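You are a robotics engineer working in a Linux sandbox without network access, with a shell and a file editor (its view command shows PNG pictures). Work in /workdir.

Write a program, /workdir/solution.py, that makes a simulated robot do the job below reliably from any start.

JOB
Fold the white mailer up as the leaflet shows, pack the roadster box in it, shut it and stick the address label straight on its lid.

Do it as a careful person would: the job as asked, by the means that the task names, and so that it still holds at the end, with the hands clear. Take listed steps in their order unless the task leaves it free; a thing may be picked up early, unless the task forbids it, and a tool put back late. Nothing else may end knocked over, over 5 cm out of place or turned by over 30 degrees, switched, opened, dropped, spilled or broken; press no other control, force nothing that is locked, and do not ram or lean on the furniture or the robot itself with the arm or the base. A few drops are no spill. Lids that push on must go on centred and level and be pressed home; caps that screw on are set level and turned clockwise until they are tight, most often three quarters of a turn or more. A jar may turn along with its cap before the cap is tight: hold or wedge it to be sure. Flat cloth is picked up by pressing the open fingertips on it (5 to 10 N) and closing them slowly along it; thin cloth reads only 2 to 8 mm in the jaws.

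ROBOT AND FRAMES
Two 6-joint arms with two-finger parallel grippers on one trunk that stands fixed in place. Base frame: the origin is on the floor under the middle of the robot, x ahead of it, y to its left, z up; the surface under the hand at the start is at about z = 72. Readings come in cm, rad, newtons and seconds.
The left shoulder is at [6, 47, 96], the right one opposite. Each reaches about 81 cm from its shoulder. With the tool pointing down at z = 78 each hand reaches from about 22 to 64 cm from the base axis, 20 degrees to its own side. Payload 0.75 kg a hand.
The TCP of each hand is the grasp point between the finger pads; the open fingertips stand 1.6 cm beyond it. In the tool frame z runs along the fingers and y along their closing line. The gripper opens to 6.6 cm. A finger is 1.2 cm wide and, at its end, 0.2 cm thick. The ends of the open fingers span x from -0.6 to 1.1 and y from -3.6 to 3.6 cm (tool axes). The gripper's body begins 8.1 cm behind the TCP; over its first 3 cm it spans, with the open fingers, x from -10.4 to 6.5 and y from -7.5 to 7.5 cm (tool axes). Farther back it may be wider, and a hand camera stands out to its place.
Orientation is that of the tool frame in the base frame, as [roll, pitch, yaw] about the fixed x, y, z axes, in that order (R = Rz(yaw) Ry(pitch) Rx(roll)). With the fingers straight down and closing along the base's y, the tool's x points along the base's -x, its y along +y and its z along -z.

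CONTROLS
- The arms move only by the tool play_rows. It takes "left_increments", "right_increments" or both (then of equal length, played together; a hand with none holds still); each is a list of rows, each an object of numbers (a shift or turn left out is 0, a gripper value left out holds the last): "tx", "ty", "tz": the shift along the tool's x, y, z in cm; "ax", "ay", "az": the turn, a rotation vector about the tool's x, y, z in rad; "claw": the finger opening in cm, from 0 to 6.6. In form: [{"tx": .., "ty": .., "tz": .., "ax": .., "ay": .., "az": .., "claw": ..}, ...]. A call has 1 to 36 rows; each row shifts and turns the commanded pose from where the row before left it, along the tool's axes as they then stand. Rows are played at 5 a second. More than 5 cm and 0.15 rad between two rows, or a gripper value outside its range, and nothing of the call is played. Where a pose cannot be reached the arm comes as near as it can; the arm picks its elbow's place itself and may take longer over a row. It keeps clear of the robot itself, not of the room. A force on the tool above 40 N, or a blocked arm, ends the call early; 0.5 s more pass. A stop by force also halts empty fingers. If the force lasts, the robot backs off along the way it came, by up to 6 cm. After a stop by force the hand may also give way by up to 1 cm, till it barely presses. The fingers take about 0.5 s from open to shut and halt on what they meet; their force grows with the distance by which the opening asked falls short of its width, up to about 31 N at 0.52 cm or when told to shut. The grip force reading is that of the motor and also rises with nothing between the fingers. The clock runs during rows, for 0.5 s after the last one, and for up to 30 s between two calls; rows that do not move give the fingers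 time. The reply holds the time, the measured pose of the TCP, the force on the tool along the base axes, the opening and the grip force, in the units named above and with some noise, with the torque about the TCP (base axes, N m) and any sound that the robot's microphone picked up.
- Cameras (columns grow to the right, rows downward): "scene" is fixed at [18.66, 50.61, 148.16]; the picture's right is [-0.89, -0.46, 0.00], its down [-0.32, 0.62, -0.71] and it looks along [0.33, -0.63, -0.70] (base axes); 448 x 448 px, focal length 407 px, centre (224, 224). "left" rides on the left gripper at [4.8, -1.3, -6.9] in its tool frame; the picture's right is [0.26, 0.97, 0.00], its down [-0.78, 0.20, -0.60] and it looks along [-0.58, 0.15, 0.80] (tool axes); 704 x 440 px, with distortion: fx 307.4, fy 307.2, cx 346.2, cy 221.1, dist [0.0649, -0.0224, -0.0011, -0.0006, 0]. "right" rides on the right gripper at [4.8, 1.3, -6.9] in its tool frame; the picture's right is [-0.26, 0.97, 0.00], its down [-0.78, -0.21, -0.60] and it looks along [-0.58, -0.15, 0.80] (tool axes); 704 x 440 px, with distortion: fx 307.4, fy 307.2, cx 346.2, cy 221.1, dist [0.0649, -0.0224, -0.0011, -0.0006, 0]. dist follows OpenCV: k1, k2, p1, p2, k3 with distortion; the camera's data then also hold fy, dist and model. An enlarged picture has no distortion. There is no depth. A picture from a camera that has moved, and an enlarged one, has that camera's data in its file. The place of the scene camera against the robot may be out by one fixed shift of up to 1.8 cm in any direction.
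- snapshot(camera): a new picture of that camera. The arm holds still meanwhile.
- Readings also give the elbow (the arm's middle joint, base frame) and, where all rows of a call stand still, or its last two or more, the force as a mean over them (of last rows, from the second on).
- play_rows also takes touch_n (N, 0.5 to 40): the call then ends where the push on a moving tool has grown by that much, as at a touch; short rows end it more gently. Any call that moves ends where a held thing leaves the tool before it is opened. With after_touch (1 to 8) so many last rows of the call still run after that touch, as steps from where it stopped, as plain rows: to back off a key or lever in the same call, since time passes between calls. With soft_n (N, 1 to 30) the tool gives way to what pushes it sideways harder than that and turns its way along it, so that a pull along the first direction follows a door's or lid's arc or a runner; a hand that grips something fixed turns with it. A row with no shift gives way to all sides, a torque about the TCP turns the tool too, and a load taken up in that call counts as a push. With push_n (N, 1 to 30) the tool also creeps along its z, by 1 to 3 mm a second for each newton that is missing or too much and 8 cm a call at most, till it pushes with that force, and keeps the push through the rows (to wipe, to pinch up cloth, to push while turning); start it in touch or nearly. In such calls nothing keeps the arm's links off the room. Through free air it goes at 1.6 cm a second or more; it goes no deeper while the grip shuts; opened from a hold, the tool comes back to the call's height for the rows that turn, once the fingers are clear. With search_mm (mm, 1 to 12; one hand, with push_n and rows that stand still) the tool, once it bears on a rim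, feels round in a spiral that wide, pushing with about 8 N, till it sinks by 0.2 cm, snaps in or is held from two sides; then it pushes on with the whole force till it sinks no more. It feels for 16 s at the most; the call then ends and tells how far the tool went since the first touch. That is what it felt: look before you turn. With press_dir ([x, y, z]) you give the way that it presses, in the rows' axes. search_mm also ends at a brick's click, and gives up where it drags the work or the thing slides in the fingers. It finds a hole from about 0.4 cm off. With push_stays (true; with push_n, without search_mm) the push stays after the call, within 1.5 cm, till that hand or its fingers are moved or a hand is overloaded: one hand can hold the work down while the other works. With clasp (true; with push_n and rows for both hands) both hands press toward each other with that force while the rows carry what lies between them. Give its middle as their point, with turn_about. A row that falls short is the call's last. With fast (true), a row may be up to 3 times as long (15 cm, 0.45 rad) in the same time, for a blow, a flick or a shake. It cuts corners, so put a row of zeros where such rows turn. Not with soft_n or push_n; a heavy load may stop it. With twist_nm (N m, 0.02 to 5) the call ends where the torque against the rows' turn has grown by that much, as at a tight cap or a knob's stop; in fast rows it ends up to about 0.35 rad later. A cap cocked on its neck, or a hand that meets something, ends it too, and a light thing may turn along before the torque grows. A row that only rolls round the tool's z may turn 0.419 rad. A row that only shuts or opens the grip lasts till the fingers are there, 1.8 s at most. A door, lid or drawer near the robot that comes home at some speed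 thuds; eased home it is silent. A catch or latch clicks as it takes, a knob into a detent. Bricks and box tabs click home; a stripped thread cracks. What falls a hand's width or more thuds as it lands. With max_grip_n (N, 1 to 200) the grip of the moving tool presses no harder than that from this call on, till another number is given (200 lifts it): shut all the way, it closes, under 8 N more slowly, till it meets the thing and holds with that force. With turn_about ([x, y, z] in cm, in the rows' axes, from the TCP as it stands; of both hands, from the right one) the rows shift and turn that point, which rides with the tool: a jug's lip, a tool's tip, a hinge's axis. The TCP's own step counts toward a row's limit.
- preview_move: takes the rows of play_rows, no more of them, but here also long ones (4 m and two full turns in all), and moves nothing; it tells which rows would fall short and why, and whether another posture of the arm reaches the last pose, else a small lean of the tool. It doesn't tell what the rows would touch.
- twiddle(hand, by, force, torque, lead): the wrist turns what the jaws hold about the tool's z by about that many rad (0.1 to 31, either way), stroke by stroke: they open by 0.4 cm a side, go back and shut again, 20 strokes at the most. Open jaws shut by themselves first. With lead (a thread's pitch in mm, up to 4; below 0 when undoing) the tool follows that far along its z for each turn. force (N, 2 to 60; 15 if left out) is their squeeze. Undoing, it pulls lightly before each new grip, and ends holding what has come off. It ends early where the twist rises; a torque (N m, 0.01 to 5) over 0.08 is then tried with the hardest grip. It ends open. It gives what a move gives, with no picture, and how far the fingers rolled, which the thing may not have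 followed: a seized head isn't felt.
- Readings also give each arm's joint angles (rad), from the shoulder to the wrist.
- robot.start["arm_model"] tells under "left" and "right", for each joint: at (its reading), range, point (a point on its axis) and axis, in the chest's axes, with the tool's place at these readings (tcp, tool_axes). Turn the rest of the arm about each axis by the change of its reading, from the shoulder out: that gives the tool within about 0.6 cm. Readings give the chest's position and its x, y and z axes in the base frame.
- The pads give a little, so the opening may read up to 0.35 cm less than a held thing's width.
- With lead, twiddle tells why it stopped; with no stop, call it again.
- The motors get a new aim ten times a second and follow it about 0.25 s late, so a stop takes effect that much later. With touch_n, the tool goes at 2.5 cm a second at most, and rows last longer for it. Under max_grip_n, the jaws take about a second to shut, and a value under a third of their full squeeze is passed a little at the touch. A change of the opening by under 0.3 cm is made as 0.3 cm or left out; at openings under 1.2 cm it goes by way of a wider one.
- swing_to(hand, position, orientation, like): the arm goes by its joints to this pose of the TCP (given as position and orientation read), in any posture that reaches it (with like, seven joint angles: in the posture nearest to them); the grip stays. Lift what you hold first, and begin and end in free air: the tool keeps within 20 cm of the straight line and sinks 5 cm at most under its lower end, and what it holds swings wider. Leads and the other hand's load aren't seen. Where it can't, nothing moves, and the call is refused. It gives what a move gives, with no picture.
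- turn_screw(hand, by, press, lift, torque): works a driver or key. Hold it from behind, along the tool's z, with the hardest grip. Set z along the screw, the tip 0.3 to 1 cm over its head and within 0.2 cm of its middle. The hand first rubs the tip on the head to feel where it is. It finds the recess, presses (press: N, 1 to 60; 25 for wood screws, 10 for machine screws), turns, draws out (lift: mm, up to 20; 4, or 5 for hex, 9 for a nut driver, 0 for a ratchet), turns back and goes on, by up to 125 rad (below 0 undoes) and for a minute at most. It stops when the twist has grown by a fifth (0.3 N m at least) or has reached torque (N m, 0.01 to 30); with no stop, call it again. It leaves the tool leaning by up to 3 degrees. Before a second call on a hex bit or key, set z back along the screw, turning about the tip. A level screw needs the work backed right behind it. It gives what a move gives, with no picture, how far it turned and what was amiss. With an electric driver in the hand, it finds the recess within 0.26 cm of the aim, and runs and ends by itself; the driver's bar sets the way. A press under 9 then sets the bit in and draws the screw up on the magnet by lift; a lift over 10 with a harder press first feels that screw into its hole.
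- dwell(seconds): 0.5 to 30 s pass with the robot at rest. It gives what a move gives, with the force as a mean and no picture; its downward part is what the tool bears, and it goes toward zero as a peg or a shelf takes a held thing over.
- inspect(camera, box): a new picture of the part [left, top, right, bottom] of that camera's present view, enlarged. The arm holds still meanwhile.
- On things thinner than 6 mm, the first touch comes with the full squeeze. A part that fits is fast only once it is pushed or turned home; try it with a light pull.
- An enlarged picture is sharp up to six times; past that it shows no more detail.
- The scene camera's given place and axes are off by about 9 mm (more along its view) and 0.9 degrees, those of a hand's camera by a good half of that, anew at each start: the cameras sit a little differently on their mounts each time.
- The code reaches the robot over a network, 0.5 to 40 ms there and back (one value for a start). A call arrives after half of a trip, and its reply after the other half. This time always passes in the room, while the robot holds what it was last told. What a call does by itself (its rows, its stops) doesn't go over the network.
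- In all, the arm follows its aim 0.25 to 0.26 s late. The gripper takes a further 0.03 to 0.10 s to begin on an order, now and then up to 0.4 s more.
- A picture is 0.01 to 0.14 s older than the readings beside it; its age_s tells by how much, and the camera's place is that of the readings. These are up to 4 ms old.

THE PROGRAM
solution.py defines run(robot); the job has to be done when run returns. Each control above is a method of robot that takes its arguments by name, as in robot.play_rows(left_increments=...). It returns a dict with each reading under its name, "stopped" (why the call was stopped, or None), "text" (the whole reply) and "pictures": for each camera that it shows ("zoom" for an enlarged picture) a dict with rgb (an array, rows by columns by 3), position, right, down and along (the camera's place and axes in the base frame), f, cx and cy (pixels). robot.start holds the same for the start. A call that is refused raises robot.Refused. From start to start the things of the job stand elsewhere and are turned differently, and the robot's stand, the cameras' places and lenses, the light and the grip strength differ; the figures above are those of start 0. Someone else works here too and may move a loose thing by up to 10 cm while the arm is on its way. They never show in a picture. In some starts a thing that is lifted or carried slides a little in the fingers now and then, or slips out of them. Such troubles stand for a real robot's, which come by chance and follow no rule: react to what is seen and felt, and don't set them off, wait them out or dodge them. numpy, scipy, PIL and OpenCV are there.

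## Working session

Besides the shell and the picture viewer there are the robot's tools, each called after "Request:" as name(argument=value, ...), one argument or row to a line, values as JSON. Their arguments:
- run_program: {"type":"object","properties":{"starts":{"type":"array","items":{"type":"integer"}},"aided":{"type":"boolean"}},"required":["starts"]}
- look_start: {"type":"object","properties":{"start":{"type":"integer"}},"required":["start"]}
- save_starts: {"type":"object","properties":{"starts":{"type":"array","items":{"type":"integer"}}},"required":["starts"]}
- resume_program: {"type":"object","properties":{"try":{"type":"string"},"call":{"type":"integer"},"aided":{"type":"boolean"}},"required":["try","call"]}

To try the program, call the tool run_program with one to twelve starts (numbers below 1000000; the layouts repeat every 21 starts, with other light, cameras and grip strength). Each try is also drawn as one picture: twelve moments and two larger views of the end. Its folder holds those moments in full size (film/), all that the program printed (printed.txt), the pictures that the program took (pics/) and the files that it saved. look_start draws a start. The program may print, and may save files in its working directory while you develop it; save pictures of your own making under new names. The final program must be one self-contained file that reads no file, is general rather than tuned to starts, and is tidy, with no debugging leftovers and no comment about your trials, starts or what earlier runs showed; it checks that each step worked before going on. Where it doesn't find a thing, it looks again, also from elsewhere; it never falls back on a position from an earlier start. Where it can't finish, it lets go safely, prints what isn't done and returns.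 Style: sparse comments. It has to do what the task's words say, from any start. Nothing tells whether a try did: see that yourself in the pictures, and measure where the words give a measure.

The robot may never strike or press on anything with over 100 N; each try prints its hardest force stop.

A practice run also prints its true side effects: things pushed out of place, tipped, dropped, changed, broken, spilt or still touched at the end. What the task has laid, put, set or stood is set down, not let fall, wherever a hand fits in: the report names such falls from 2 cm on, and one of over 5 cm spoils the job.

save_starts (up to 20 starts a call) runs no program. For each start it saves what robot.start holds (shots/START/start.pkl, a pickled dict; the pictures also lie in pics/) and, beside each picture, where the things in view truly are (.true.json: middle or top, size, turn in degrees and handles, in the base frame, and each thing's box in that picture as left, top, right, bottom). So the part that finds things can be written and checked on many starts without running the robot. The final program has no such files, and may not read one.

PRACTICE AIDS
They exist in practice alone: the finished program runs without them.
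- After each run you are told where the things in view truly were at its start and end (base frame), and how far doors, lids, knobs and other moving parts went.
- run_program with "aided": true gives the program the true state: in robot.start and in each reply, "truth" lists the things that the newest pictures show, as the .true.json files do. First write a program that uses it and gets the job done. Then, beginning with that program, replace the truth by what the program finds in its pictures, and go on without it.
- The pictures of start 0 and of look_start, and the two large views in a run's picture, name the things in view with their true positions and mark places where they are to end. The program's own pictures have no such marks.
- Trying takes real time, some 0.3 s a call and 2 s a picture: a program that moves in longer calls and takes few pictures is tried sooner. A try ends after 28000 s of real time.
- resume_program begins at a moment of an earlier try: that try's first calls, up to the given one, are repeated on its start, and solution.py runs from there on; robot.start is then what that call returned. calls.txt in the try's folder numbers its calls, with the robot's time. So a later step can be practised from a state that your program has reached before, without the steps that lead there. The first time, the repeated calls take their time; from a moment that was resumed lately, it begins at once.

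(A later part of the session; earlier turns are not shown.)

```bash
cd /workdir/src; cat b_rig.py; cat x4.py; cat x3.py; grep -n "def lock" -A22 ../dev/e_job_132.py
```

```text
class Rig:
    """Moves both arms. A waypoint is (place, axes, opening, force); what is left out stays, except the force."""
    def __init__(s, robot):
        s.robot = robot; s.height = 0; s.heard = ""
        s.arm = {hand: Arm(hand, robot.start) for hand in SIDE}
    def call(s, name, **arguments):
        try: reply = getattr(s.robot, name)(**arguments)
        except s.robot.Refused as refusal: raise Refusal(str(refusal)) from None
        for arm in s.arm.values(): arm.read(reply)
        s.heard += reply["text"]
        return reply
    def dwell(s, seconds): s.call("dwell", seconds=seconds)
    def spread(s, paths, speed):
        """Cuts the legs of the paths into steps of equal time; also tells to which leg each step belongs."""
        now = {hand: (*s.arm[hand].goal, s.arm[hand].claw, s.arm[hand].push) for hand in paths}
        steps = {hand: [] for hand in paths}; legs = []
        for leg in range(max(map(len, paths.values()))):
            then = {}; count = 1
            for hand, path in paths.items():
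                given = [*path[min(leg, len(path) - 1)], None, None, None]
                then[hand] = [old if new is None else new for old, new in zip([*now[hand][:3], ZERO], given)]
                (p0, R0, _, f0), (p1, R1, _, f1) = now[hand], then[hand]
                need = max(5 * norm(p1 - p0) / speed, np.degrees(norm(rotvec(R0.T @ R1))) / min(5.5, .8 * speed), norm(f1 - f0) / max(4, speed))
                count = max(count, int(np.ceil(need - 1e-6)))
            for hand in paths:
                (p0, R0, w0, f0), (p1, R1, w1, f1) = now[hand], then[hand]; turn = rotvec(R0.T @ R1)
                steps[hand] += [(p0 + (p1 - p0) * k, R0 @ rot(turn * k), w0 + (w1 - w0) * k, f0 + (f1 - f0) * k) for k in np.arange(1, count + 1) / count]
            now = then; legs += [leg] * count
        return steps, legs
    def lead(s, arm, steps):
        """The commands that make a soft arm follow these steps and press with their forces, and its state after them."""
        q, run, preload = arm.wanted, arm.run, arm.preload; ahead = arm.ordered - q - preload
        orders = [(*forward(arm.hand, arm.ordered), arm.claw)]
        for p, R, claw, force in steps:
            new = arm.solve(p, R, q)
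            if new is None or leeway(new) < 0: raise Trouble(f"the {arm.hand} hand cannot reach {p.round()}")
            load = jacobian(arm.hand, new + arm.errors[:6]).T @ force / STIFFNESS
            step = new - q + (load - preload) * (np.abs(load) > np.abs(preload)); q, preload = new, load
            run = np.where(step * run < -1e-12, step, run + step)
            ahead = ahead + np.clip(-arm.lag(q, run) - ahead, -.03, .03) * np.clip(np.abs(run) / .003, 0, 1)
            orders.append((*forward(arm.hand, q + ahead + preload), claw))
        return orders, dict(wanted=q, ordered=q + ahead + preload, run=run, goal=(p, R), claw=claw, push=force, preload=preload)
    def move(s, paths, speed=5., wait=0, free=False, carry=False, **options):
        steps, legs = s.spread(paths, speed); legs += legs[-1:] * wait
        plans = {hand: s.lead(s.arm[hand], steps[hand] + steps[hand][-1:] * wait) for hand in paths}
        rows = {hand: [] for hand in paths}; leg_of_row = []; short = []
        for i, leg in enumerate(legs):
            changes = {}
            for hand, (orders, _) in plans.items():
                (p0, R0, _), (p1, R1, claw) = orders[i:i + 2]; changes[hand] = R0.T @ (p1 - p0), rotvec(R0.T @ R1), np.clip(claw, 0, OPEN)
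            count = 1 + int(max(max(norm(shift) / 4.8, norm(turn) / .14) for shift, turn, _ in changes.values())); leg_of_row += [leg] * count
            for hand, (shift, turn, claw) in changes.items():
                rows[hand] += [row(*rot(-turn * k / count) @ shift / count, *turn / count, claw) for k in range(count)]
        for first in range(0, len(leg_of_row), 36):
            reply = s.call("play_rows", **{hand + "_increments": rows[hand][first:first + 36] for hand in rows}, **options); why = reply["stopped"]
            if why and not carry and "left the tool" in why:
                at = re.search(r"row (\d+)", why); leg = leg_of_row[min(first + (int(at[1]) - 1 if at else 0), len(leg_of_row) - 1)]
                s.take_up(paths)
                return s.move({hand: path[min(leg, len(path) - 1):] for hand, path in paths.items()}, speed, wait, free, **options)
            short += map(float, re.findall(r"short by ([\d.]+) cm", reply["text"]))
            if why or max(short, default=0) > 1.5: raise Trouble(why or "a pose was out of reach")
        for hand, (_, state) in plans.items():
            arm = s.arm[hand]; vars(arm).update(state)
            if norm(arm.pose()[0] - arm.goal[0]) > (1.5 if free else 3.5): raise Trouble(f"the {hand} hand did not get there")
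            if free and not short: arm.learn()
        if short: s.take_up(paths)
    def take_up(s, moving):
        """A stop resets both arms' commands, so a hand that was holding has to press again."""
        for hand, arm in s.arm.items():
            goal, push = arm.goal, arm.push; s.sync(hand)
            if hand not in moving and push.any(): s.move({hand: [(*goal, None, push)]})
    def touch(s, hand, way, most, force=3., speed=1.5):
        """Moves straight on till the tool meets something, and tells whether it did."""
        arm = s.arm[hand]; R = forward(hand, arm.ordered)[1]; count = int(np.ceil(5 * most / speed))
        why = s.call("play_rows", **{hand + "_increments": [row(*R.T @ way * most / count)] * count}, touch_n=force)["stopped"]
        if why and "as was asked" not in why: raise Trouble(why)
        s.sync(hand)
        return bool(why)
    def jaws(s, hand, claw, rows=1, **options):
        s.arm[hand].claw = claw
        if s.call("play_rows", **{hand + "_increments": [dict(claw=claw)] * rows}, **options)["stopped"]: s.take_up([hand])
    def swing(s, hand, q, splits=2):
        arm = s.arm[hand]; run = q - arm.q; ordered = q - arm.lag(q, run); p, R = forward(hand, ordered)
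        try: reply = s.call("swing_to", hand=hand, position=p.tolist(), orientation=Rotation.from_matrix(R).as_euler("xyz").tolist(), like=np.insert(ordered, 2, 0).tolist())
        except Refusal:
            if not splits: raise
            s.swing(hand, (q + arm.q) / 2, splits - 1)
            return s.swing(hand, q, splits - 1)
        if "left the tool" in (reply["stopped"] or ""): return s.swing(hand, q, splits)
        if reply["stopped"]: raise Trouble(reply["stopped"])
        arm.settle(q, ordered, run)
    def sync(s, hand): s.swing(hand, s.arm[hand].q, 0)
    def aloft(s, hand, q):
        """The posture above this one in which the wrist can turn without sweeping anything."""
        arm = s.arm[hand]; p, R = arm.pose(q); wrist = p - (HAND + TIP[2]) * R[:, 2] - shoulder(hand)
        rise = max(0, max(10, s.height + 2) - wrist[2]); flat = wrist * [1, 1, 0]
        shift = rise * UP - flat * max(0, 1 - np.sqrt(57 ** 2 - (wrist[2] + rise) ** 2) / norm(flat)) * (rise > 0)
        for k in np.linspace(0, 1, 9)[1:]:
            new = arm.solve(p + k * shift, R, q)
            if new is not None: q = np.clip(new, LIMITS[0] + .05, LIMITS[1] - .05)
        return q
    def travel(s, hand, q, claw=None):
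        """Up, over by the joints, and down."""
        arm = s.arm[hand]; here = s.aloft(hand, arm.q); there = s.aloft(hand, q)
        def straight(q):
            try: s.swing(hand, q, 0)
            except Refusal: s.move({hand: [arm.pose(q)]}, 15)
        if norm(arm.pose(here)[0] - arm.pose()[0]) > 2: straight(here)
        lower = norm(arm.pose(there)[0] - arm.pose(q)[0]) > 2; s.swing(hand, there if lower else q)
        if claw is not None and abs(claw - arm.claw) > .05: s.jaws(hand, claw, max_grip_n=200)
        if lower: straight(q)
    def goto(s, hand, path, speed=10, then=()):
        """Travels to the first waypoint, in a posture that also suits those after it, and follows the path."""
        arm = s.arm[hand]; cost, q = arm.posture([*path, *then])
        if q is None or leeway(q) < 0 or cost > 60: raise Trouble(f"the {hand} hand cannot reach {path[-1][0].round()}")
        s.travel(hand, q, path[0][2]); arm.goal = path[0][:2]
        if path[1:]: s.move({hand: path[1:]}, speed, free=True)
    def home(s, *hands):
        for hand in hands: s.goto(hand, [(np.array([26, -38 * SIDE[hand], 95.]), DOWN, None)])
    def leave(s, hand, back=6, up=0):
        p, R = s.arm[hand].goal; p = p - R[:, 2] * back
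        s.move({hand: [(p,), (p + up * UP,)]}, 15)
    def bear(s, hand, force):
        s.sync(hand); s.move({hand: [(*s.arm[hand].goal, None, -force * UP)]}, 4)
    def let_go(s, hand, back, up=0, opening=4):
        s.move({hand: [s.arm[hand].pose()]}, 8); s.jaws(hand, opening, max_grip_n=200); s.leave(hand, back, up)
    def room(s, hand, q):
        """How far the open hand is from the other arm, the robot's platform and the things on the table."""
        other = s.arm[OTHER[hand]]; own = np.vstack(hand_parts(*s.arm[hand].pose(q), OPEN))[::5]
        leaflet = np.maximum(58 - own[:, 0], own[:, 2] - 100).min()
        return min(cdist(own, np.vstack(other.parts(other.q, other.claw))[::3]).min() - 3, off_platform(own), leaflet, own[:, 2].min() - TABLE - max(8, s.height))
    def watch(s, hand, target, toward, by, far=30, roll=None):
        """Takes a picture of a place, from as near to the asked direction as the arm can get."""
        arm = s.arm[hand]; sight = arm.mount[1] @ [0, -sin(14), cos(14)]; options = []
        for swerve, tip, turn, more in grid([0, -25, 25], [0, -12, 12], np.arange(0, 360, 30), [0, 5]):
            back = slant(by + tip, toward + swerve); R = tool(back, slant(90, turn)) @ tool(-sight, U).T
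            cost, q = arm.posture([(target + (far + more) * back - R @ arm.mount[0], R)])
            if q is None or leeway(q) < .1: continue
            cost += np.abs(q - arm.q)[3:].sum() / 2 if roll is None else 6 * abs(q[5] - roll)
            options.append((cost + abs(swerve) * sin(by) / 5 + abs(tip) / 5 + more / 2, q))
        for _, q in sorted(options, key=lambda option: option[0]):
            if s.room(hand, q) > 1.5:
                s.travel(hand, q, OPEN)
                return s.picture(hand)
        raise Trouble(f"the {hand} hand finds no place to look from")
    def picture(s, hand):
        arm = s.arm[hand]; picture = s.robot.snapshot(camera=hand)["pictures"][hand]; R = camera_axes(picture) @ arm.mount[1].T
        arm.sharpen(picture["position"] - R @ (arm.mount[0] + TIP), R)
        return View(s, hand, picture)
def row(*values): return dict(zip(("tx", "ty", "tz", "ax", "ay", "az", "claw"), map(float, values)))
def lab(s, hand):
    m = s.frame(hand); held = s.arm[OTHER[hand]].pose(); R = tool([0, -.12, 1], V); v = -.6; arm = s.arm[hand]
    def at(opening, u, z, out=0, down=0): return m([u + opening / 2, v, z], R, opening, out * U - down * UP), (*held, None, m.R @ (-out * U - 15 * UP))
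    def top(): return true_state()[hand + " top"]
    def st():
        T = true_state(); a = [T[f"{hand} {k}"] for k in ("outer", "top", "inner")]; foot = 8.83 + 4.8 * cos(a[0]) + .68 * cos(a[0] + a[1]) + 4.6 * cos(sum(a))
        return f"<{a[0]:.1f} {a[1]:.1f} {foot:.2f} w{arm.width:.2f} z{m.local(arm.pose()[0])[2]:.1f}>"
    s.both(hand, [at(2.8, 6.2, 1.4), at(1.8, 7.2, 1.4)], 2); s.both(hand, [at(1.3, 7.7, 1.5)], 2, wait=2)
    outside = m.local(arm.pose()[0])[0] + arm.width / 2; log("outside", outside, st())
    def on(w, z, down=0, bias=4): return at(w, outside - w, z, -bias, down)
    for w in PLAN:
        if "click" in s.rig.heard: break
        s.both(hand, [on(1.6, 1.2)], 4); s.both(hand, [on(1.6, 2.2)], 4); a = st()
        own, other = on(w, 2.2); arm.claw = w; s.both(hand, [(own, other)], 4, wait=3); a += st()
        s.both(hand, [on(w, 2, 4), on(w, .8, 5)], 1, wait=2); log(w, a, st())
    s.both(hand, [at(3.5, 6.7, 1.2), at(3.5, 6.7, 8)], 8, wait=1); log(changes())
Job.lock = lab
PLAN=[1.25,1.18,1.12,1.06,1.0,.95,.9,.85,.8,.7]
279:    def lock(s, hand):
280-        """Squeezes the rolled wall together low down, then bears on its inner face and rubs it down till the tabs click."""
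281-        m = s.frame(hand); held = s.arm[OTHER[hand]].pose(); R = tool([0, -.12, 1], V); v = -.6
282-        def at(opening, u, z, out=0, down=0): return m([u + opening / 2, v, z], R, opening, out * U - down * UP), (*held, None, m.R @ (-out * U - 15 * UP))
283-        s.both(hand, [at(2.8, 6.2, 1.4), at(1.8, 7.2, 1.4)], 2)
284-        for most in (13, 16, 19, 16):
285-            s.both(hand, [at(1.3, 7.7, 1.5)], 2, wait=2)
286-            if s.arm[hand].width > 1.55: s.rig.jaws(hand, 0, 2)
287-            s.both(hand, [at(2.4, 7.3, 1.5, 3)], 2)
288-            for out in np.arange(4, most + 1, 3): s.both(hand, [at(2.4, 7.8, 1.5, k, .6 * k) for k in out + np.arange(-2, 1)], 1)
289-            s.both(hand, [at(2.4, 8, .9, most, most - 1)], 1, wait=2)
290-            if "click" in s.rig.heard: break
291-        s.both(hand, [at(2.4, 7.6, 1), at(3.5, 6.7, 1.2), at(3.5, 6.7, 7)], 8, wait=1)
292-        if "click" not in s.rig.heard: raise Trouble(f"the {hand} wall did not click home")
293-        R = R @ rz(-45 * SIDE[hand]); s.move(hand, [m([8.3, v, 7], R, 0), m([8.3, v, 5.4], R, 0, -5 * UP)], 8)
294-        s.move(hand, [m([8.3, v, 5.2], R, 0, -25 * UP)], 4, wait=4); s.move(hand, [m([8.3, v, 9], R)], 10)
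295-        s.state.update(side_wall(*LOCKED, hand) | dict.fromkeys([hand + " front ear", hand + " back ear"], 89.5), front=89); s.clicked.add(hand)
296-    def see_side(s, hand, *more):
297-        """Looks at one side, and tells whether it is locked."""
298-        s.look(hand, (7, 0, 2), [(-25, 35), (15, 15)], [*more, *side_wall(0, 0, 0, hand)], [side_wall(*folds, hand) for folds in (ZERO, SWEPT, SPRUNG, LOCKED)])
299-        return hand in s.clicked and s.state[hand + " outer"] > 80
300-    def side(s, hand):
301-        ears = {wall: f"{hand} {wall} ear" for wall in ("back", "front")}
```

```bash
cd /workdir/src; cat z_dev.py; cat sm.sh lg.sh ed.py
```

```text
import pickle, time as _time, traceback, sys
np.set_printoptions(precision=2, suppress=True, linewidth=200)
_log = open("log.txt", "w", buffering=1)
def log(*a): print(*a, file=_log)
TRUE = {"front": "front wall", "back": "back wall", "lid": "lid", "flap": "tuck flap"}
for _h in SIDE: TRUE |= {f"{_h} {a}": f"{_h} {b}" for a, b in (("front ear", "front ear"), ("back ear", "back ear"), ("wing", "lid wing"), ("outer", "outer wall"), ("top", "wall top"), ("inner", "inner wall"))}
def short(n): return n if n in ("x", "y", "yaw", "lid", "flap") else "".join(w[0] for w in n.split()).upper()
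class Count:
    def __init__(s, robot): s.r = robot; s.n = 0; s.start = robot.start; s.Refused = robot.Refused; s.T = {}; s.fresh = set(); s.t = 0; s.note(robot.start)
    def note(s, r):
        new = {t["name"]: t for t in r.get("truth", [])}; s.T.update(new); s.fresh = set(new); s.t = r.get("t", s.t)
    def __getattr__(s, k):
        def call(**kw):
            try: r = getattr(s.r, k)(**kw)
            except s.Refused as e: log("  ! refused", k, str(e)[:150]); raise
            s.n += 1; s.note(r)
            t = [l for l in r["text"].split("\n") if l and "joints allow" not in l and not re.match(r"(t|(left_|right_|chest|truth|scene|zoom|left|right)[a-z_ ]*):", l)]
            if t and k not in ("inspect", "snapshot") and "as was asked" not in t[0]: log("  !", s.n, " ".join(t).replace("; the commanded pose is now the measured one", "")[:170])
            return r
        return call
class D: job = robot = None; views = []; offset = ZERO, 0.; stage = ""; notes = []; last = {}
def true_state(raw=False):
    T = D.robot.T
    if "white mailer" not in T: return {}
    m = T["white mailer"]; out = dict(x=m["centre"][0], y=m["centre"][1], yaw=m["yaw"])
    if not raw: out = mine(out)
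    return out | {k: T["white mailer " + v]["now"] for k, v in TRUE.items() if "white mailer " + v in T}
def mine(pose):
    t, a = D.offset; x, y, _ = rz(a) @ [pose["x"], pose["y"], 0] + t
    return dict(x=x, y=y, yaw=pose["yaw"] + a)
def arms(): return {h: pickle.loads(pickle.dumps(a)) for h, a in D.job.arm.items()}
def plain(a): return dict(vars(a))
_picture = Rig.picture
def picture(s, hand):
    v = _picture(s, hand); v.index = D.robot.n
    D.views.append(dict(n=D.robot.n, stage=D.stage, hand=hand, arms={h: pickle.loads(pickle.dumps(plain(a))) for h, a in s.arm.items()}, lens={k: x for k, x in v.lens.items() if k != "rgb"},
                        png=cv2.imencode(".png", v.lens["rgb"])[1], T=dict(D.robot.T), fresh=set(D.robot.fresh), state=dict(D.job.state), true=true_state(), offset=D.offset))
    return v
Rig.picture = picture
_calibrate = calibrate
def calibrate(arms, layouts):
    t0 = _time.process_time(); left = _calibrate(arms, layouts); T = true_state(True); S = layouts[-1][0]
    if T: D.offset = np.array([S["x"] - T["x"], S["y"] - T["y"], 0]), 0.
    log("  calibrate", left.round(1), "off", D.offset[0][:2], "yaw", round(S["yaw"] - T.get("yaw", 0), 1), f"{_time.process_time() - t0:.1f}s")
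    return left
_sight = Job.sight
def sight(s, hand, *where):
    ok = _sight(s, hand, *where)
    if not ok: log("  no sighting", hand, where, D.robot.n)
    return ok
Job.sight = sight
def diff(S, T): return " ".join(f"{short(k)}={T[k]:.{1 if k in 'xy' else 0}f}{S[k] - T[k]:+.{2 if k in 'xy' else 1 if k == 'yaw' else 0}f}" for k in T if k in LEVEL or abs(S[k] - T[k]) > 3)
_fit_mailer = fit_mailer
def fit_mailer(state, views, unsure, others, reach):
    t0 = _time.process_time(); out, share = _fit_mailer(state, views, unsure, others, reach); t0 = _time.process_time() - t0
    T = true_state(); D.notes.append(dict(views=[v.index for v in views], state=dict(state), doubts=unsure, others=others, reach=reach, out=dict(out), share=share, true=T, stage=D.stage))
    log(f"  fit {views[-1].index} r{reach} {share:.2f}", diff(out, T) if T else "", "|", " ".join(f"{short(k)}={x:.{1 if k in LEVEL else 0}f}" for k, x in out.items() if k in unsure or k in LEVEL and not T))
    return out, share
_withdraw = Job.withdraw
def withdraw(s):
    e = sys.exc_info()
    if e[1]:
        log("TROUBLE", D.robot.n, " < ".join(f.name for f in traceback.extract_tb(e[2])[:0:-1] if f.name not in ("g", "move", "<lambda>", "both", "call")), repr(e[1])[:150]); [at(h) for h in SIDE]; shot("trouble")
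        if not RETRY: raise SystemError("no retry")
    _withdraw(s)
Job.withdraw = withdraw
_find_box = find_box
def find_box(view, *a):
    out = _find_box(view, *a); b = D.robot.T.get("roadster box")
    if b: T = mine(dict(x=b["centre"][0], y=b["centre"][1], yaw=b["yaw"])); log(f"  box {view.index} true {T['x']:.1f} {T['y']:.1f} z{b['centre'][2] - 72:.1f} {T['yaw']:.0f}", out and f"{out['x'] - T['x']:+.1f} {out['y'] - T['y']:+.1f} {wrap(out['yaw'] - T['yaw'], 180):+.0f}")
    return out
def watched(cls, name):
    f = getattr(cls, name)
    def g(s, *a, **k):
        if name in ("roll", "sweep", "fold_wing", "pry_ear", "take_box"): mark("_".join([name] + [str(x) for x in a[:1] if isinstance(x, (str, int))]))
        out = f(s, *a, **k); shot(" ".join([name] + [str(x) for x in a[:2] if isinstance(x, (str, int))])); return out
    g.__name__ = name; setattr(cls, name, g)
for _n in "drag pry_ear lever_wall pinch hold_back hold_side fold_ear sweep roll take_box overfold hold_flap fold_wing".split(): watched(Job, _n)
def shot(tag, w=70):
    if not SHOTS: return
    sc = D.scene; d = np.array([D.job.state["x"], D.job.state["y"], 76]) - sc["position"]; c = np.clip(np.array([d @ sc["right"], d @ sc["down"]]) / (d @ sc["along"]) * sc["f"] + 224, w, 448 - w)
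    im = np.ascontiguousarray(D.robot.inspect(camera="scene", box=[int(c[0] - w), int(c[1] - w), int(c[0] + w), int(c[1] + w)])["pictures"]["zoom"]["rgb"]).copy()
    cv2.putText(im, f"{D.robot.n} {tag}", (5, 20), 0, .7, (255, 255, 0), 2); cv2.imwrite(f"d{D.robot.n:04d}.png", im[..., ::-1])
    log(f"  [{D.robot.n}] {tag}:", changes())
def at(hand, tag=""):
    m = D.job.frame(hand); a = D.job.arm[hand]; p = m.local(a.pose()[0]); log("   ", tag, hand[0], "tip", p, "err", p - m.local(a.goal[0]), "w", a.width)
_move = Rig.move
def move(s, paths, *a, **k):
    try: _move(s, paths, *a, **k)
    finally:
        if TRACE:
            f = sys._getframe(1)
            while f.f_code.co_name in ("move", "both", "goto", "g"): f = f.f_back
            out = []
            for h in paths:
                m = D.job.frame(h); arm = s.arm[h]; p = m.local(arm.pose()[0]); out.append(f"{h[0]} {p.round(1)} e{(p - m.local(arm.goal[0])).round(1)} w{arm.width:.1f}")
            if any(x in f.f_code.co_name for x in TRACE.split(",")) or TRACE == "1": log(f"     {D.robot.n} {f.f_code.co_name}", re.sub(r"\[ +", "[", re.sub(" +", " ", " | ".join(out))), changes(), foot(list(paths)[0]) if f.f_code.co_name == "lock" else "")
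Rig.move = move
def foot(h):
    T = true_state(); a = [T[f"{h} {k}"] for k in ("outer", "top", "inner")]; return f"<{a[0]:.1f} {a[1]:.1f} sum {sum(a):.1f}>"
def changes():
    T = true_state(); out = " ".join(f"{short(k)}={x:.{1 if k in 'xy' else 0}f}" for k, x in T.items() if abs(x - D.last.get(k, 0)) > (.15 if k in "xy" else .9))
    D.last = {k: x if abs(x - D.last.get(k, 0)) > (.15 if k in "xy" else .9) else D.last.get(k, 0) for k, x in T.items()}; return out
def freeze(job):
    layouts = [(pose, [(x[0].hand, *x[1:]) for x in sightings]) for pose, sightings in job.layouts]
    return pickle.dumps(dict(job={k: x for k, x in vars(job).items() if k not in ("rig", "arm", "layouts")}, layouts=layouts, rig={k: x for k, x in vars(job.rig).items() if k not in ("robot", "arm", "heard")},
                             arms={h: plain(a) for h, a in job.arm.items()}, n=D.robot.n, T=D.robot.T, offset=D.offset, scene=D.scene))
def thaw(job, blob):
    m = pickle.loads(blob); vars(job).update(m["job"]); vars(job.rig).update(m["rig"])
    for h, a in job.arm.items(): vars(a).update(m["arms"][h])
    job.layouts = [(pose, [(job.arm[x[0]], *x[1:]) for x in sightings]) for pose, sightings in m["layouts"]]
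    D.robot.n, D.robot.T, D.offset, D.scene = m["n"], m["T"], m["offset"], m["scene"]
def mark(key):
    if key not in D.marks: D.marks[key] = dict(key=key, n=D.robot.n, blob=freeze(D.job), lenses=D.lenses); pickle.dump(D.marks, open("marks.pkl", "wb"))
def label_truth():
    T = D.robot.T
    if "address label" not in T or "white mailer" not in T: return ""
    L = T["address label"]; S = true_state(True); p = Frame(S, "right").local(np.array(L["centre"], float))
    return f"u {p[0]:.2f} v {p[1]:.2f} z {p[2]:.2f} yaw {wrap(L['yaw'] - S['yaw'], 360):.0f} lid {S['lid']:.0f} flap {S['flap']:.0f}"
def run(robot):
    D.robot = Count(robot); t0 = _time.time(); marks = D.marks = {}
    if RESUME: robot.start["pictures"] = robot.start.get("pictures") or {}; D.robot.start = dict(robot.start, pictures=RESUME["lenses"])
    job = D.job = Job(D.robot); lenses = D.lenses = {h: {k: x for k, x in p.items() if k != "rgb"} for h, p in D.robot.start["pictures"].items()}; D.scene = lenses["scene"]
    if RESUME: thaw(job, RESUME["blob"])
    try:
        first = RESUME and RESUME["key"]
        if DO: names = dict(globals(), s=job, THEN=None); exec(DO, names); first = names["THEN"] or "never"
        for name, step in STEPS + EXTRA:
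            key = step.__name__
            if first and key != first: continue
            first = None; mark(key)
            log(f"== {key} @{D.robot.n} sim {D.robot.t:.0f} real {_time.time() - t0:.0f} cpu {_time.process_time():.0f}"); D.stage = key
            if key == UNTIL: break
            if not job.attempt(step): raise SystemError('gave up')
        D.robot.snapshot(camera="scene"); log("  label", label_truth())
        log(f"== end @{D.robot.n} sim {D.robot.t:.0f} real {_time.time() - t0:.0f} cpu {_time.process_time():.0f}")
    except Exception:
        log("STOPPED", " < ".join(f"{f.name}:{f.lineno}" for f in traceback.extract_tb(sys.exc_info()[2])[:0:-1]), repr(sys.exc_info()[1]))
        try:
            for h in SIDE: at(h)
            shot("stop")
            for h in SIDE: job.rig.picture(h)
        except Exception as e: log(repr(e))
    finally: pickle.dump(D.views, open("views.pkl", "wb")); pickle.dump(D.notes, open("notes.pkl", "wb"))
EXTRA = []
#!/bin/bash
# sm.sh run : one line per start
for d in /workdir/runs/$1*_start*; do echo "$(basename $d): $(grep '^== ' $d/log.txt | tail -1) $(grep '^  label u' $d/log.txt | tail -1) $(grep STOPPED $d/log.txt | sed 's/ < g:[0-9]*//g; s/ < <lambda>:[0-9]*//; s/move:[0-9]* < //g' | cut -c1-230)"; grep TROUBLE $d/log.txt | sed 's/ < attempt//; s/; the commanded.*//; s/^/    /' | cut -c1-170 | head -${2:-4}; done
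#!/bin/bash
cd /workdir/runs; d=$(ls -td * | head -1); echo $d; cut -c1-${1:-220} $d/log.txt
import re
def sub(f, a, b, n=1):
    t = open(f).read(); assert t.count(a) >= 1, (f, a); open(f, 'w').write(t.replace(a, b) if n == 0 else t.replace(a, b, n))
def body(f, name, new):
    t = open(f).read(); m = re.search(r'^    def %s\(.*?(?=^    def |^class |^STEPS|^def |\Z)' % name, t, re.S | re.M); open(f, 'w').write(t[:m.start()] + new.lstrip('\n') + t[m.end():])
A, B, S, J = 'a_kin.py', 'b_rig.py', 'd_see.py', 'e_job.py'
```

```bash
cd /workdir/runs; for d in 137* 138* 139*; do echo $d; cut -c1-200 $d/log.txt | tail -16; done; ls | tail -30 | tr '\n' ' '; cd ../src; sed -n 215,256p e_job.py
```

```text
137_start3
  ! 368 stopped in row 3 (left hand): the held thing left the tool
face 7.478849200624507 <71.1 7.77 z2.0>
2.6 0.2 <71.0 7.77 z2.6> 2<71.2 7.77 z2.9><71.2 7.77 z2.7> 3<70.9 7.79 z2.8><70.8 7.88 z2.8> 4<70.7 7.90 z2.7><70.6 8.01 z2.5> 5<70.4 8.06 z2.7><70.3 8.20 z2.4> 6<69.8 8.20 z2.7><69.5 8.19 z2.3> 7<69.
2 0.2 <69.3 7.21 z1.8> 2<71.4 7.73 z1.7><71.4 7.74 z1.7> 3<71.5 8.20 z1.7><74.5 8.08 z1.6> 4<76.4 8.20 z1.6><76.4 8.20 z1.5> 5<76.6 8.19 z1.9><76.7 8.20 z1.5> 6<76.8 8.20 z2.0><76.9 8.20 z1.5> 7<77.0 
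  ! 427 heard: click, click
3.2 0.2 <80.2 8.09 z3.3>
x=33.9 y=3.0 yaw=-88 F=86 B=92 lid=-16 LFE=89 LBE=90 LO=90 LT=80 LI=99 RFE=-20 RBE=-1 RW=1 RO=2 RT=1
  label u 39.49 v 16.23 z 7.50 yaw 21 lid -16 flap -0
== end @429 sim 624 real 130 cpu 1
138_start3
Z 2 <70.1 7.81><69.7 8.20> -> <69.2 6.86>
R 2 <69.2 6.86><69.9 8.20> -> <72.0 7.25>
U 2 <69.0 6.53><70.5 7.81> -> <69.5 6.27>
P 3 <69.5 6.27><69.7 8.19> -> <69.5 6.20>
Z 3 <69.5 6.20><69.9 8.19> -> <66.1 5.73>
R 3 <66.1 5.73><66.8 8.20> -> <70.4 6.61>
P 2 <70.4 6.61><70.8 7.76> -> <70.0 8.09>
Z 2 <70.0 8.09><70.0 8.20> -> <68.5 6.57>
R 2 <68.5 6.57><70.1 8.18> -> <70.3 6.84>
U 2 <70.3 6.84><69.9 8.20> -> <68.1 6.01>
P 3 <68.1 6.01><69.7 8.19> -> <67.2 6.09>
Z 3 <67.2 6.09><70.0 8.18> -> <67.3 5.89>
R 3 <67.3 5.89><70.1 8.17> -> <70.1 6.41>
x=34.4 y=2.8 yaw=-90 F=86 B=92 lid=-15 LFE=83 LBE=88 LO=52 LT=53 LI=66 RFE=-20 RBE=-1 RW=4 RO=1 RT=1
  label u 38.70 v 17.10 z 7.50 yaw 23 lid -15 flap -0
== end @404 sim 683 real 194 cpu 1
139_start3
  ! 368 stopped in row 3 (left hand): the held thing left the tool
outside 8.452472973224525 <89.5 70.9 7.85 w1.37 z1.9>
1.25 <89.5 70.2 7.83 w1.75 z1.9><89.3 70.4 7.67 w1.30 z2.1> <89.6 70.8 7.88 w1.24 z0.6>
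1.18 <89.5 70.2 7.86 w1.60 z2.0><89.4 69.6 7.72 w1.22 z2.3> <89.7 69.9 7.99 w1.12 z0.6>
  ! 382 stopped in row 3 (left hand): the held thing left the tool
1.12 <89.1 71.7 7.49 w1.49 z1.8><89.5 70.8 7.85 w1.15 z2.2> <89.6 70.7 7.96 w1.15 z0.9>
  ! 390 stopped in row 6 (left hand): the held thing left the tool
1.06 <89.6 70.1 7.92 w1.48 z2.1><89.9 69.1 7.81 w1.13 z2.5> <89.8 70.1 8.07 w1.06 z0.6>
1.0 <89.5 70.0 7.79 w1.64 z2.0><89.5 68.7 7.79 w1.28 z2.3> <89.9 69.5 8.11 w1.01 z0.7>
0.95 <89.8 69.5 8.08 w1.66 z2.1><89.8 69.5 8.08 w0.97 z2.2> <89.9 69.6 8.15 w0.97 z0.8>
  ! 404 stopped in row 3 (left hand): the held thing left the tool
  ! 408 heard: click, click
0.9 <89.6 70.0 7.91 w1.66 z2.1><89.9 70.8 8.20 w0.92 z2.3> <89.6 80.3 8.20 w0.94 z1.0>
x=35.0 y=2.6 yaw=-89 F=88 B=92 lid=-14 LFE=89 LBE=90 LO=90 LT=80 LI=100 RFE=-20 RBE=-1 RW=6 RT=1
  label u 38.78 v 15.83 z 7.50 yaw 22 lid -14 flap -0
== end @410 sim 618 real 108 cpu 1
121_start3 121_start4 121_start6 121_start7 121_start9 122_start1 123_start1 124_start1 125_start2 126_start2 127_start9 128_start9 129_start9 130_start0 130_start1 130_start10 130_start2 130_start3 130_start4 130_start6 130_start7 131_start3 132_start3 133_start3 134_start3 135_start3 136_start3 137_start3 138_start3 139_start3         m = s.frame("left"); s.rig.height = RAISED * (back > 35)
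        def at(back, lid, drift=0, off=-.14, opening=0, u=6.5, force=0, raised=0, m=m):
            along, normal = rx(lid).T[1:]; skew = np.interp(back, [15, 60], [12, 30]); R = tool(cos(skew) * (cos(raised) * U + sin(raised) * normal) + sin(skew) * along, -along)
            p = [u, 5.26 - drift, .14] + 4.81 * rx(back)[:, 1] + 5.7 * along - (off + .14) * normal
            return m(tip_at(p, R, opening, -normal), R, opening, force * normal - np.interp(back, [90, 110], [0, 9]) * UP)
        def bench(*angles): return at(*angles, m=s.frame("left", dict(x=BENCH["x"] + .8, yaw=-90)))
        under = [at(back, lid, 0, 2.5, OPEN, 14.5, 0, 20), at(back, lid, 0, 2.5, OPEN, 10, 0, 20), at(back, lid, 0, 1.2, OPEN, 7.5, 0, 18)]
        under += [at(back + k * (62 - back), lid + k * (62 - lid), 0, 0, opening, 6.5, force, raised) for k, opening, force, raised in ((.25, OPEN, 1, 12), (.6, OPEN, 2, 0), (.94, 2.5, 2, 0))]
        over = [bench(*angles) for angles in ((62, 62), (75, 75, .4), (90, 90, 1.1), (105, 105, 2), (115, 115, 2.8), (125, 123, 3.3), (135, 128, 3.4), (141, 125, 3.4))]
        s.rig.goto("left", under[:1], then=under + over); s.move("left", under[1:], 7); s.pinch("left", at(62, 62))
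        s.rig.height = RAISED; s.lift_off("right"); s.rig.home("right")
        s.move("left", over, 6); s.rig.dwell(25)
        s.move("left", [bench(138, 100, 3.4), bench(135, 85, 3.4), bench(105, 70, 2.5), bench(82, 68, 2)], 8); s.rig.let_go("left", 8, 3)
        s.state.update({"back": 76, "lid": -14, "left back ear": 8, "x": BENCH["x"] - 1.2, "yaw": -90})
class Sides(Walls):
    """Folds the ears in and rolls the side walls over them."""
    def hold_back(s, hand, pose):
        """Takes the back wall by one end, sets it upright and slides the mailer to a pose."""
        def at(m, a, opening, out=0, up=0):
            along = rx(a)[:, 1]; R = tool(sin(60) * U + cos(60) * along, -along)
            return m([7.2, 5.26, .14 + up] + 3 * along - out * R[:, 2], R, opening)
        m = s.frame(hand); a = s.state["back"]
        s.rig.goto(hand, [at(m, a, 4, 7, 2.5), at(m, a, 4, 5.5), at(m, a, 4)], 8); s.pinch(hand, at(m, a, 0))
        s.state.update(pose, back=91); s.move(hand, [at(m, 91, 0), at(s.frame(hand), 91, 0)]); s.rig.bear(hand, 15)
    def slide_tray(s, hand, pose): s.state.update(pose); s.move(hand, [s.frame(hand)(*WALL_GRIP)])
    def hold_side(s, hand, pose):
        """Takes a finished side wall and slides the mailer to a pose."""
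        p, R = WALL_GRIP; m = s.frame(hand)
        s.rig.goto(hand, [m(p - 7 * R[:, 2], R, 3), m(p, R)], 8); s.pinch(hand, m(p, R)); s.slide_tray(hand, pose); s.rig.bear(hand, 15)
    def fold_ear(s, hand, wall, seconds):
        m = s.frame(hand); end = 1 if wall == "back" else -1; name = f"right {wall} ear"
        def at(e, r=3.3, out=0):
            R = lean(52, np.interp(e, [0, 130], [12, -15] if end > 0 else [3, 0]))
            return m(against({wall: max(86, s.state[wall]), name: e}, name, 8.5 + r, 6.96 * end, R) - out * R[:, 2], R, 0)
        path = [at(e) for e in (10, 35, 60, 80, 100, 120, 132, 143)]
        first = min(0, s.state[f"{hand} {wall} ear"]) - 15
        s.rig.goto(hand, [at(first, 3.8, 5), at(first, 3.5)], then=path); s.move(hand, path, 6); s.rig.dwell(seconds)
        s.move(hand, [at(125), at(100), at(65), at(62, 3.3, 5)], 8); s.state[f"{hand} {wall} ear"] = 82
    def sweep(s, hand):
        """Tips the mailer to get a finger under the side flap, and bends the flap up."""
        m = s.frame(hand); R = lean(50, 0); held = s.arm[OTHER[hand]].pose()
        def at(outer, rest, r=3): return m(against(curled(outer, rest), "right inner", 14.31 + r, 0, R), R, 0)
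```

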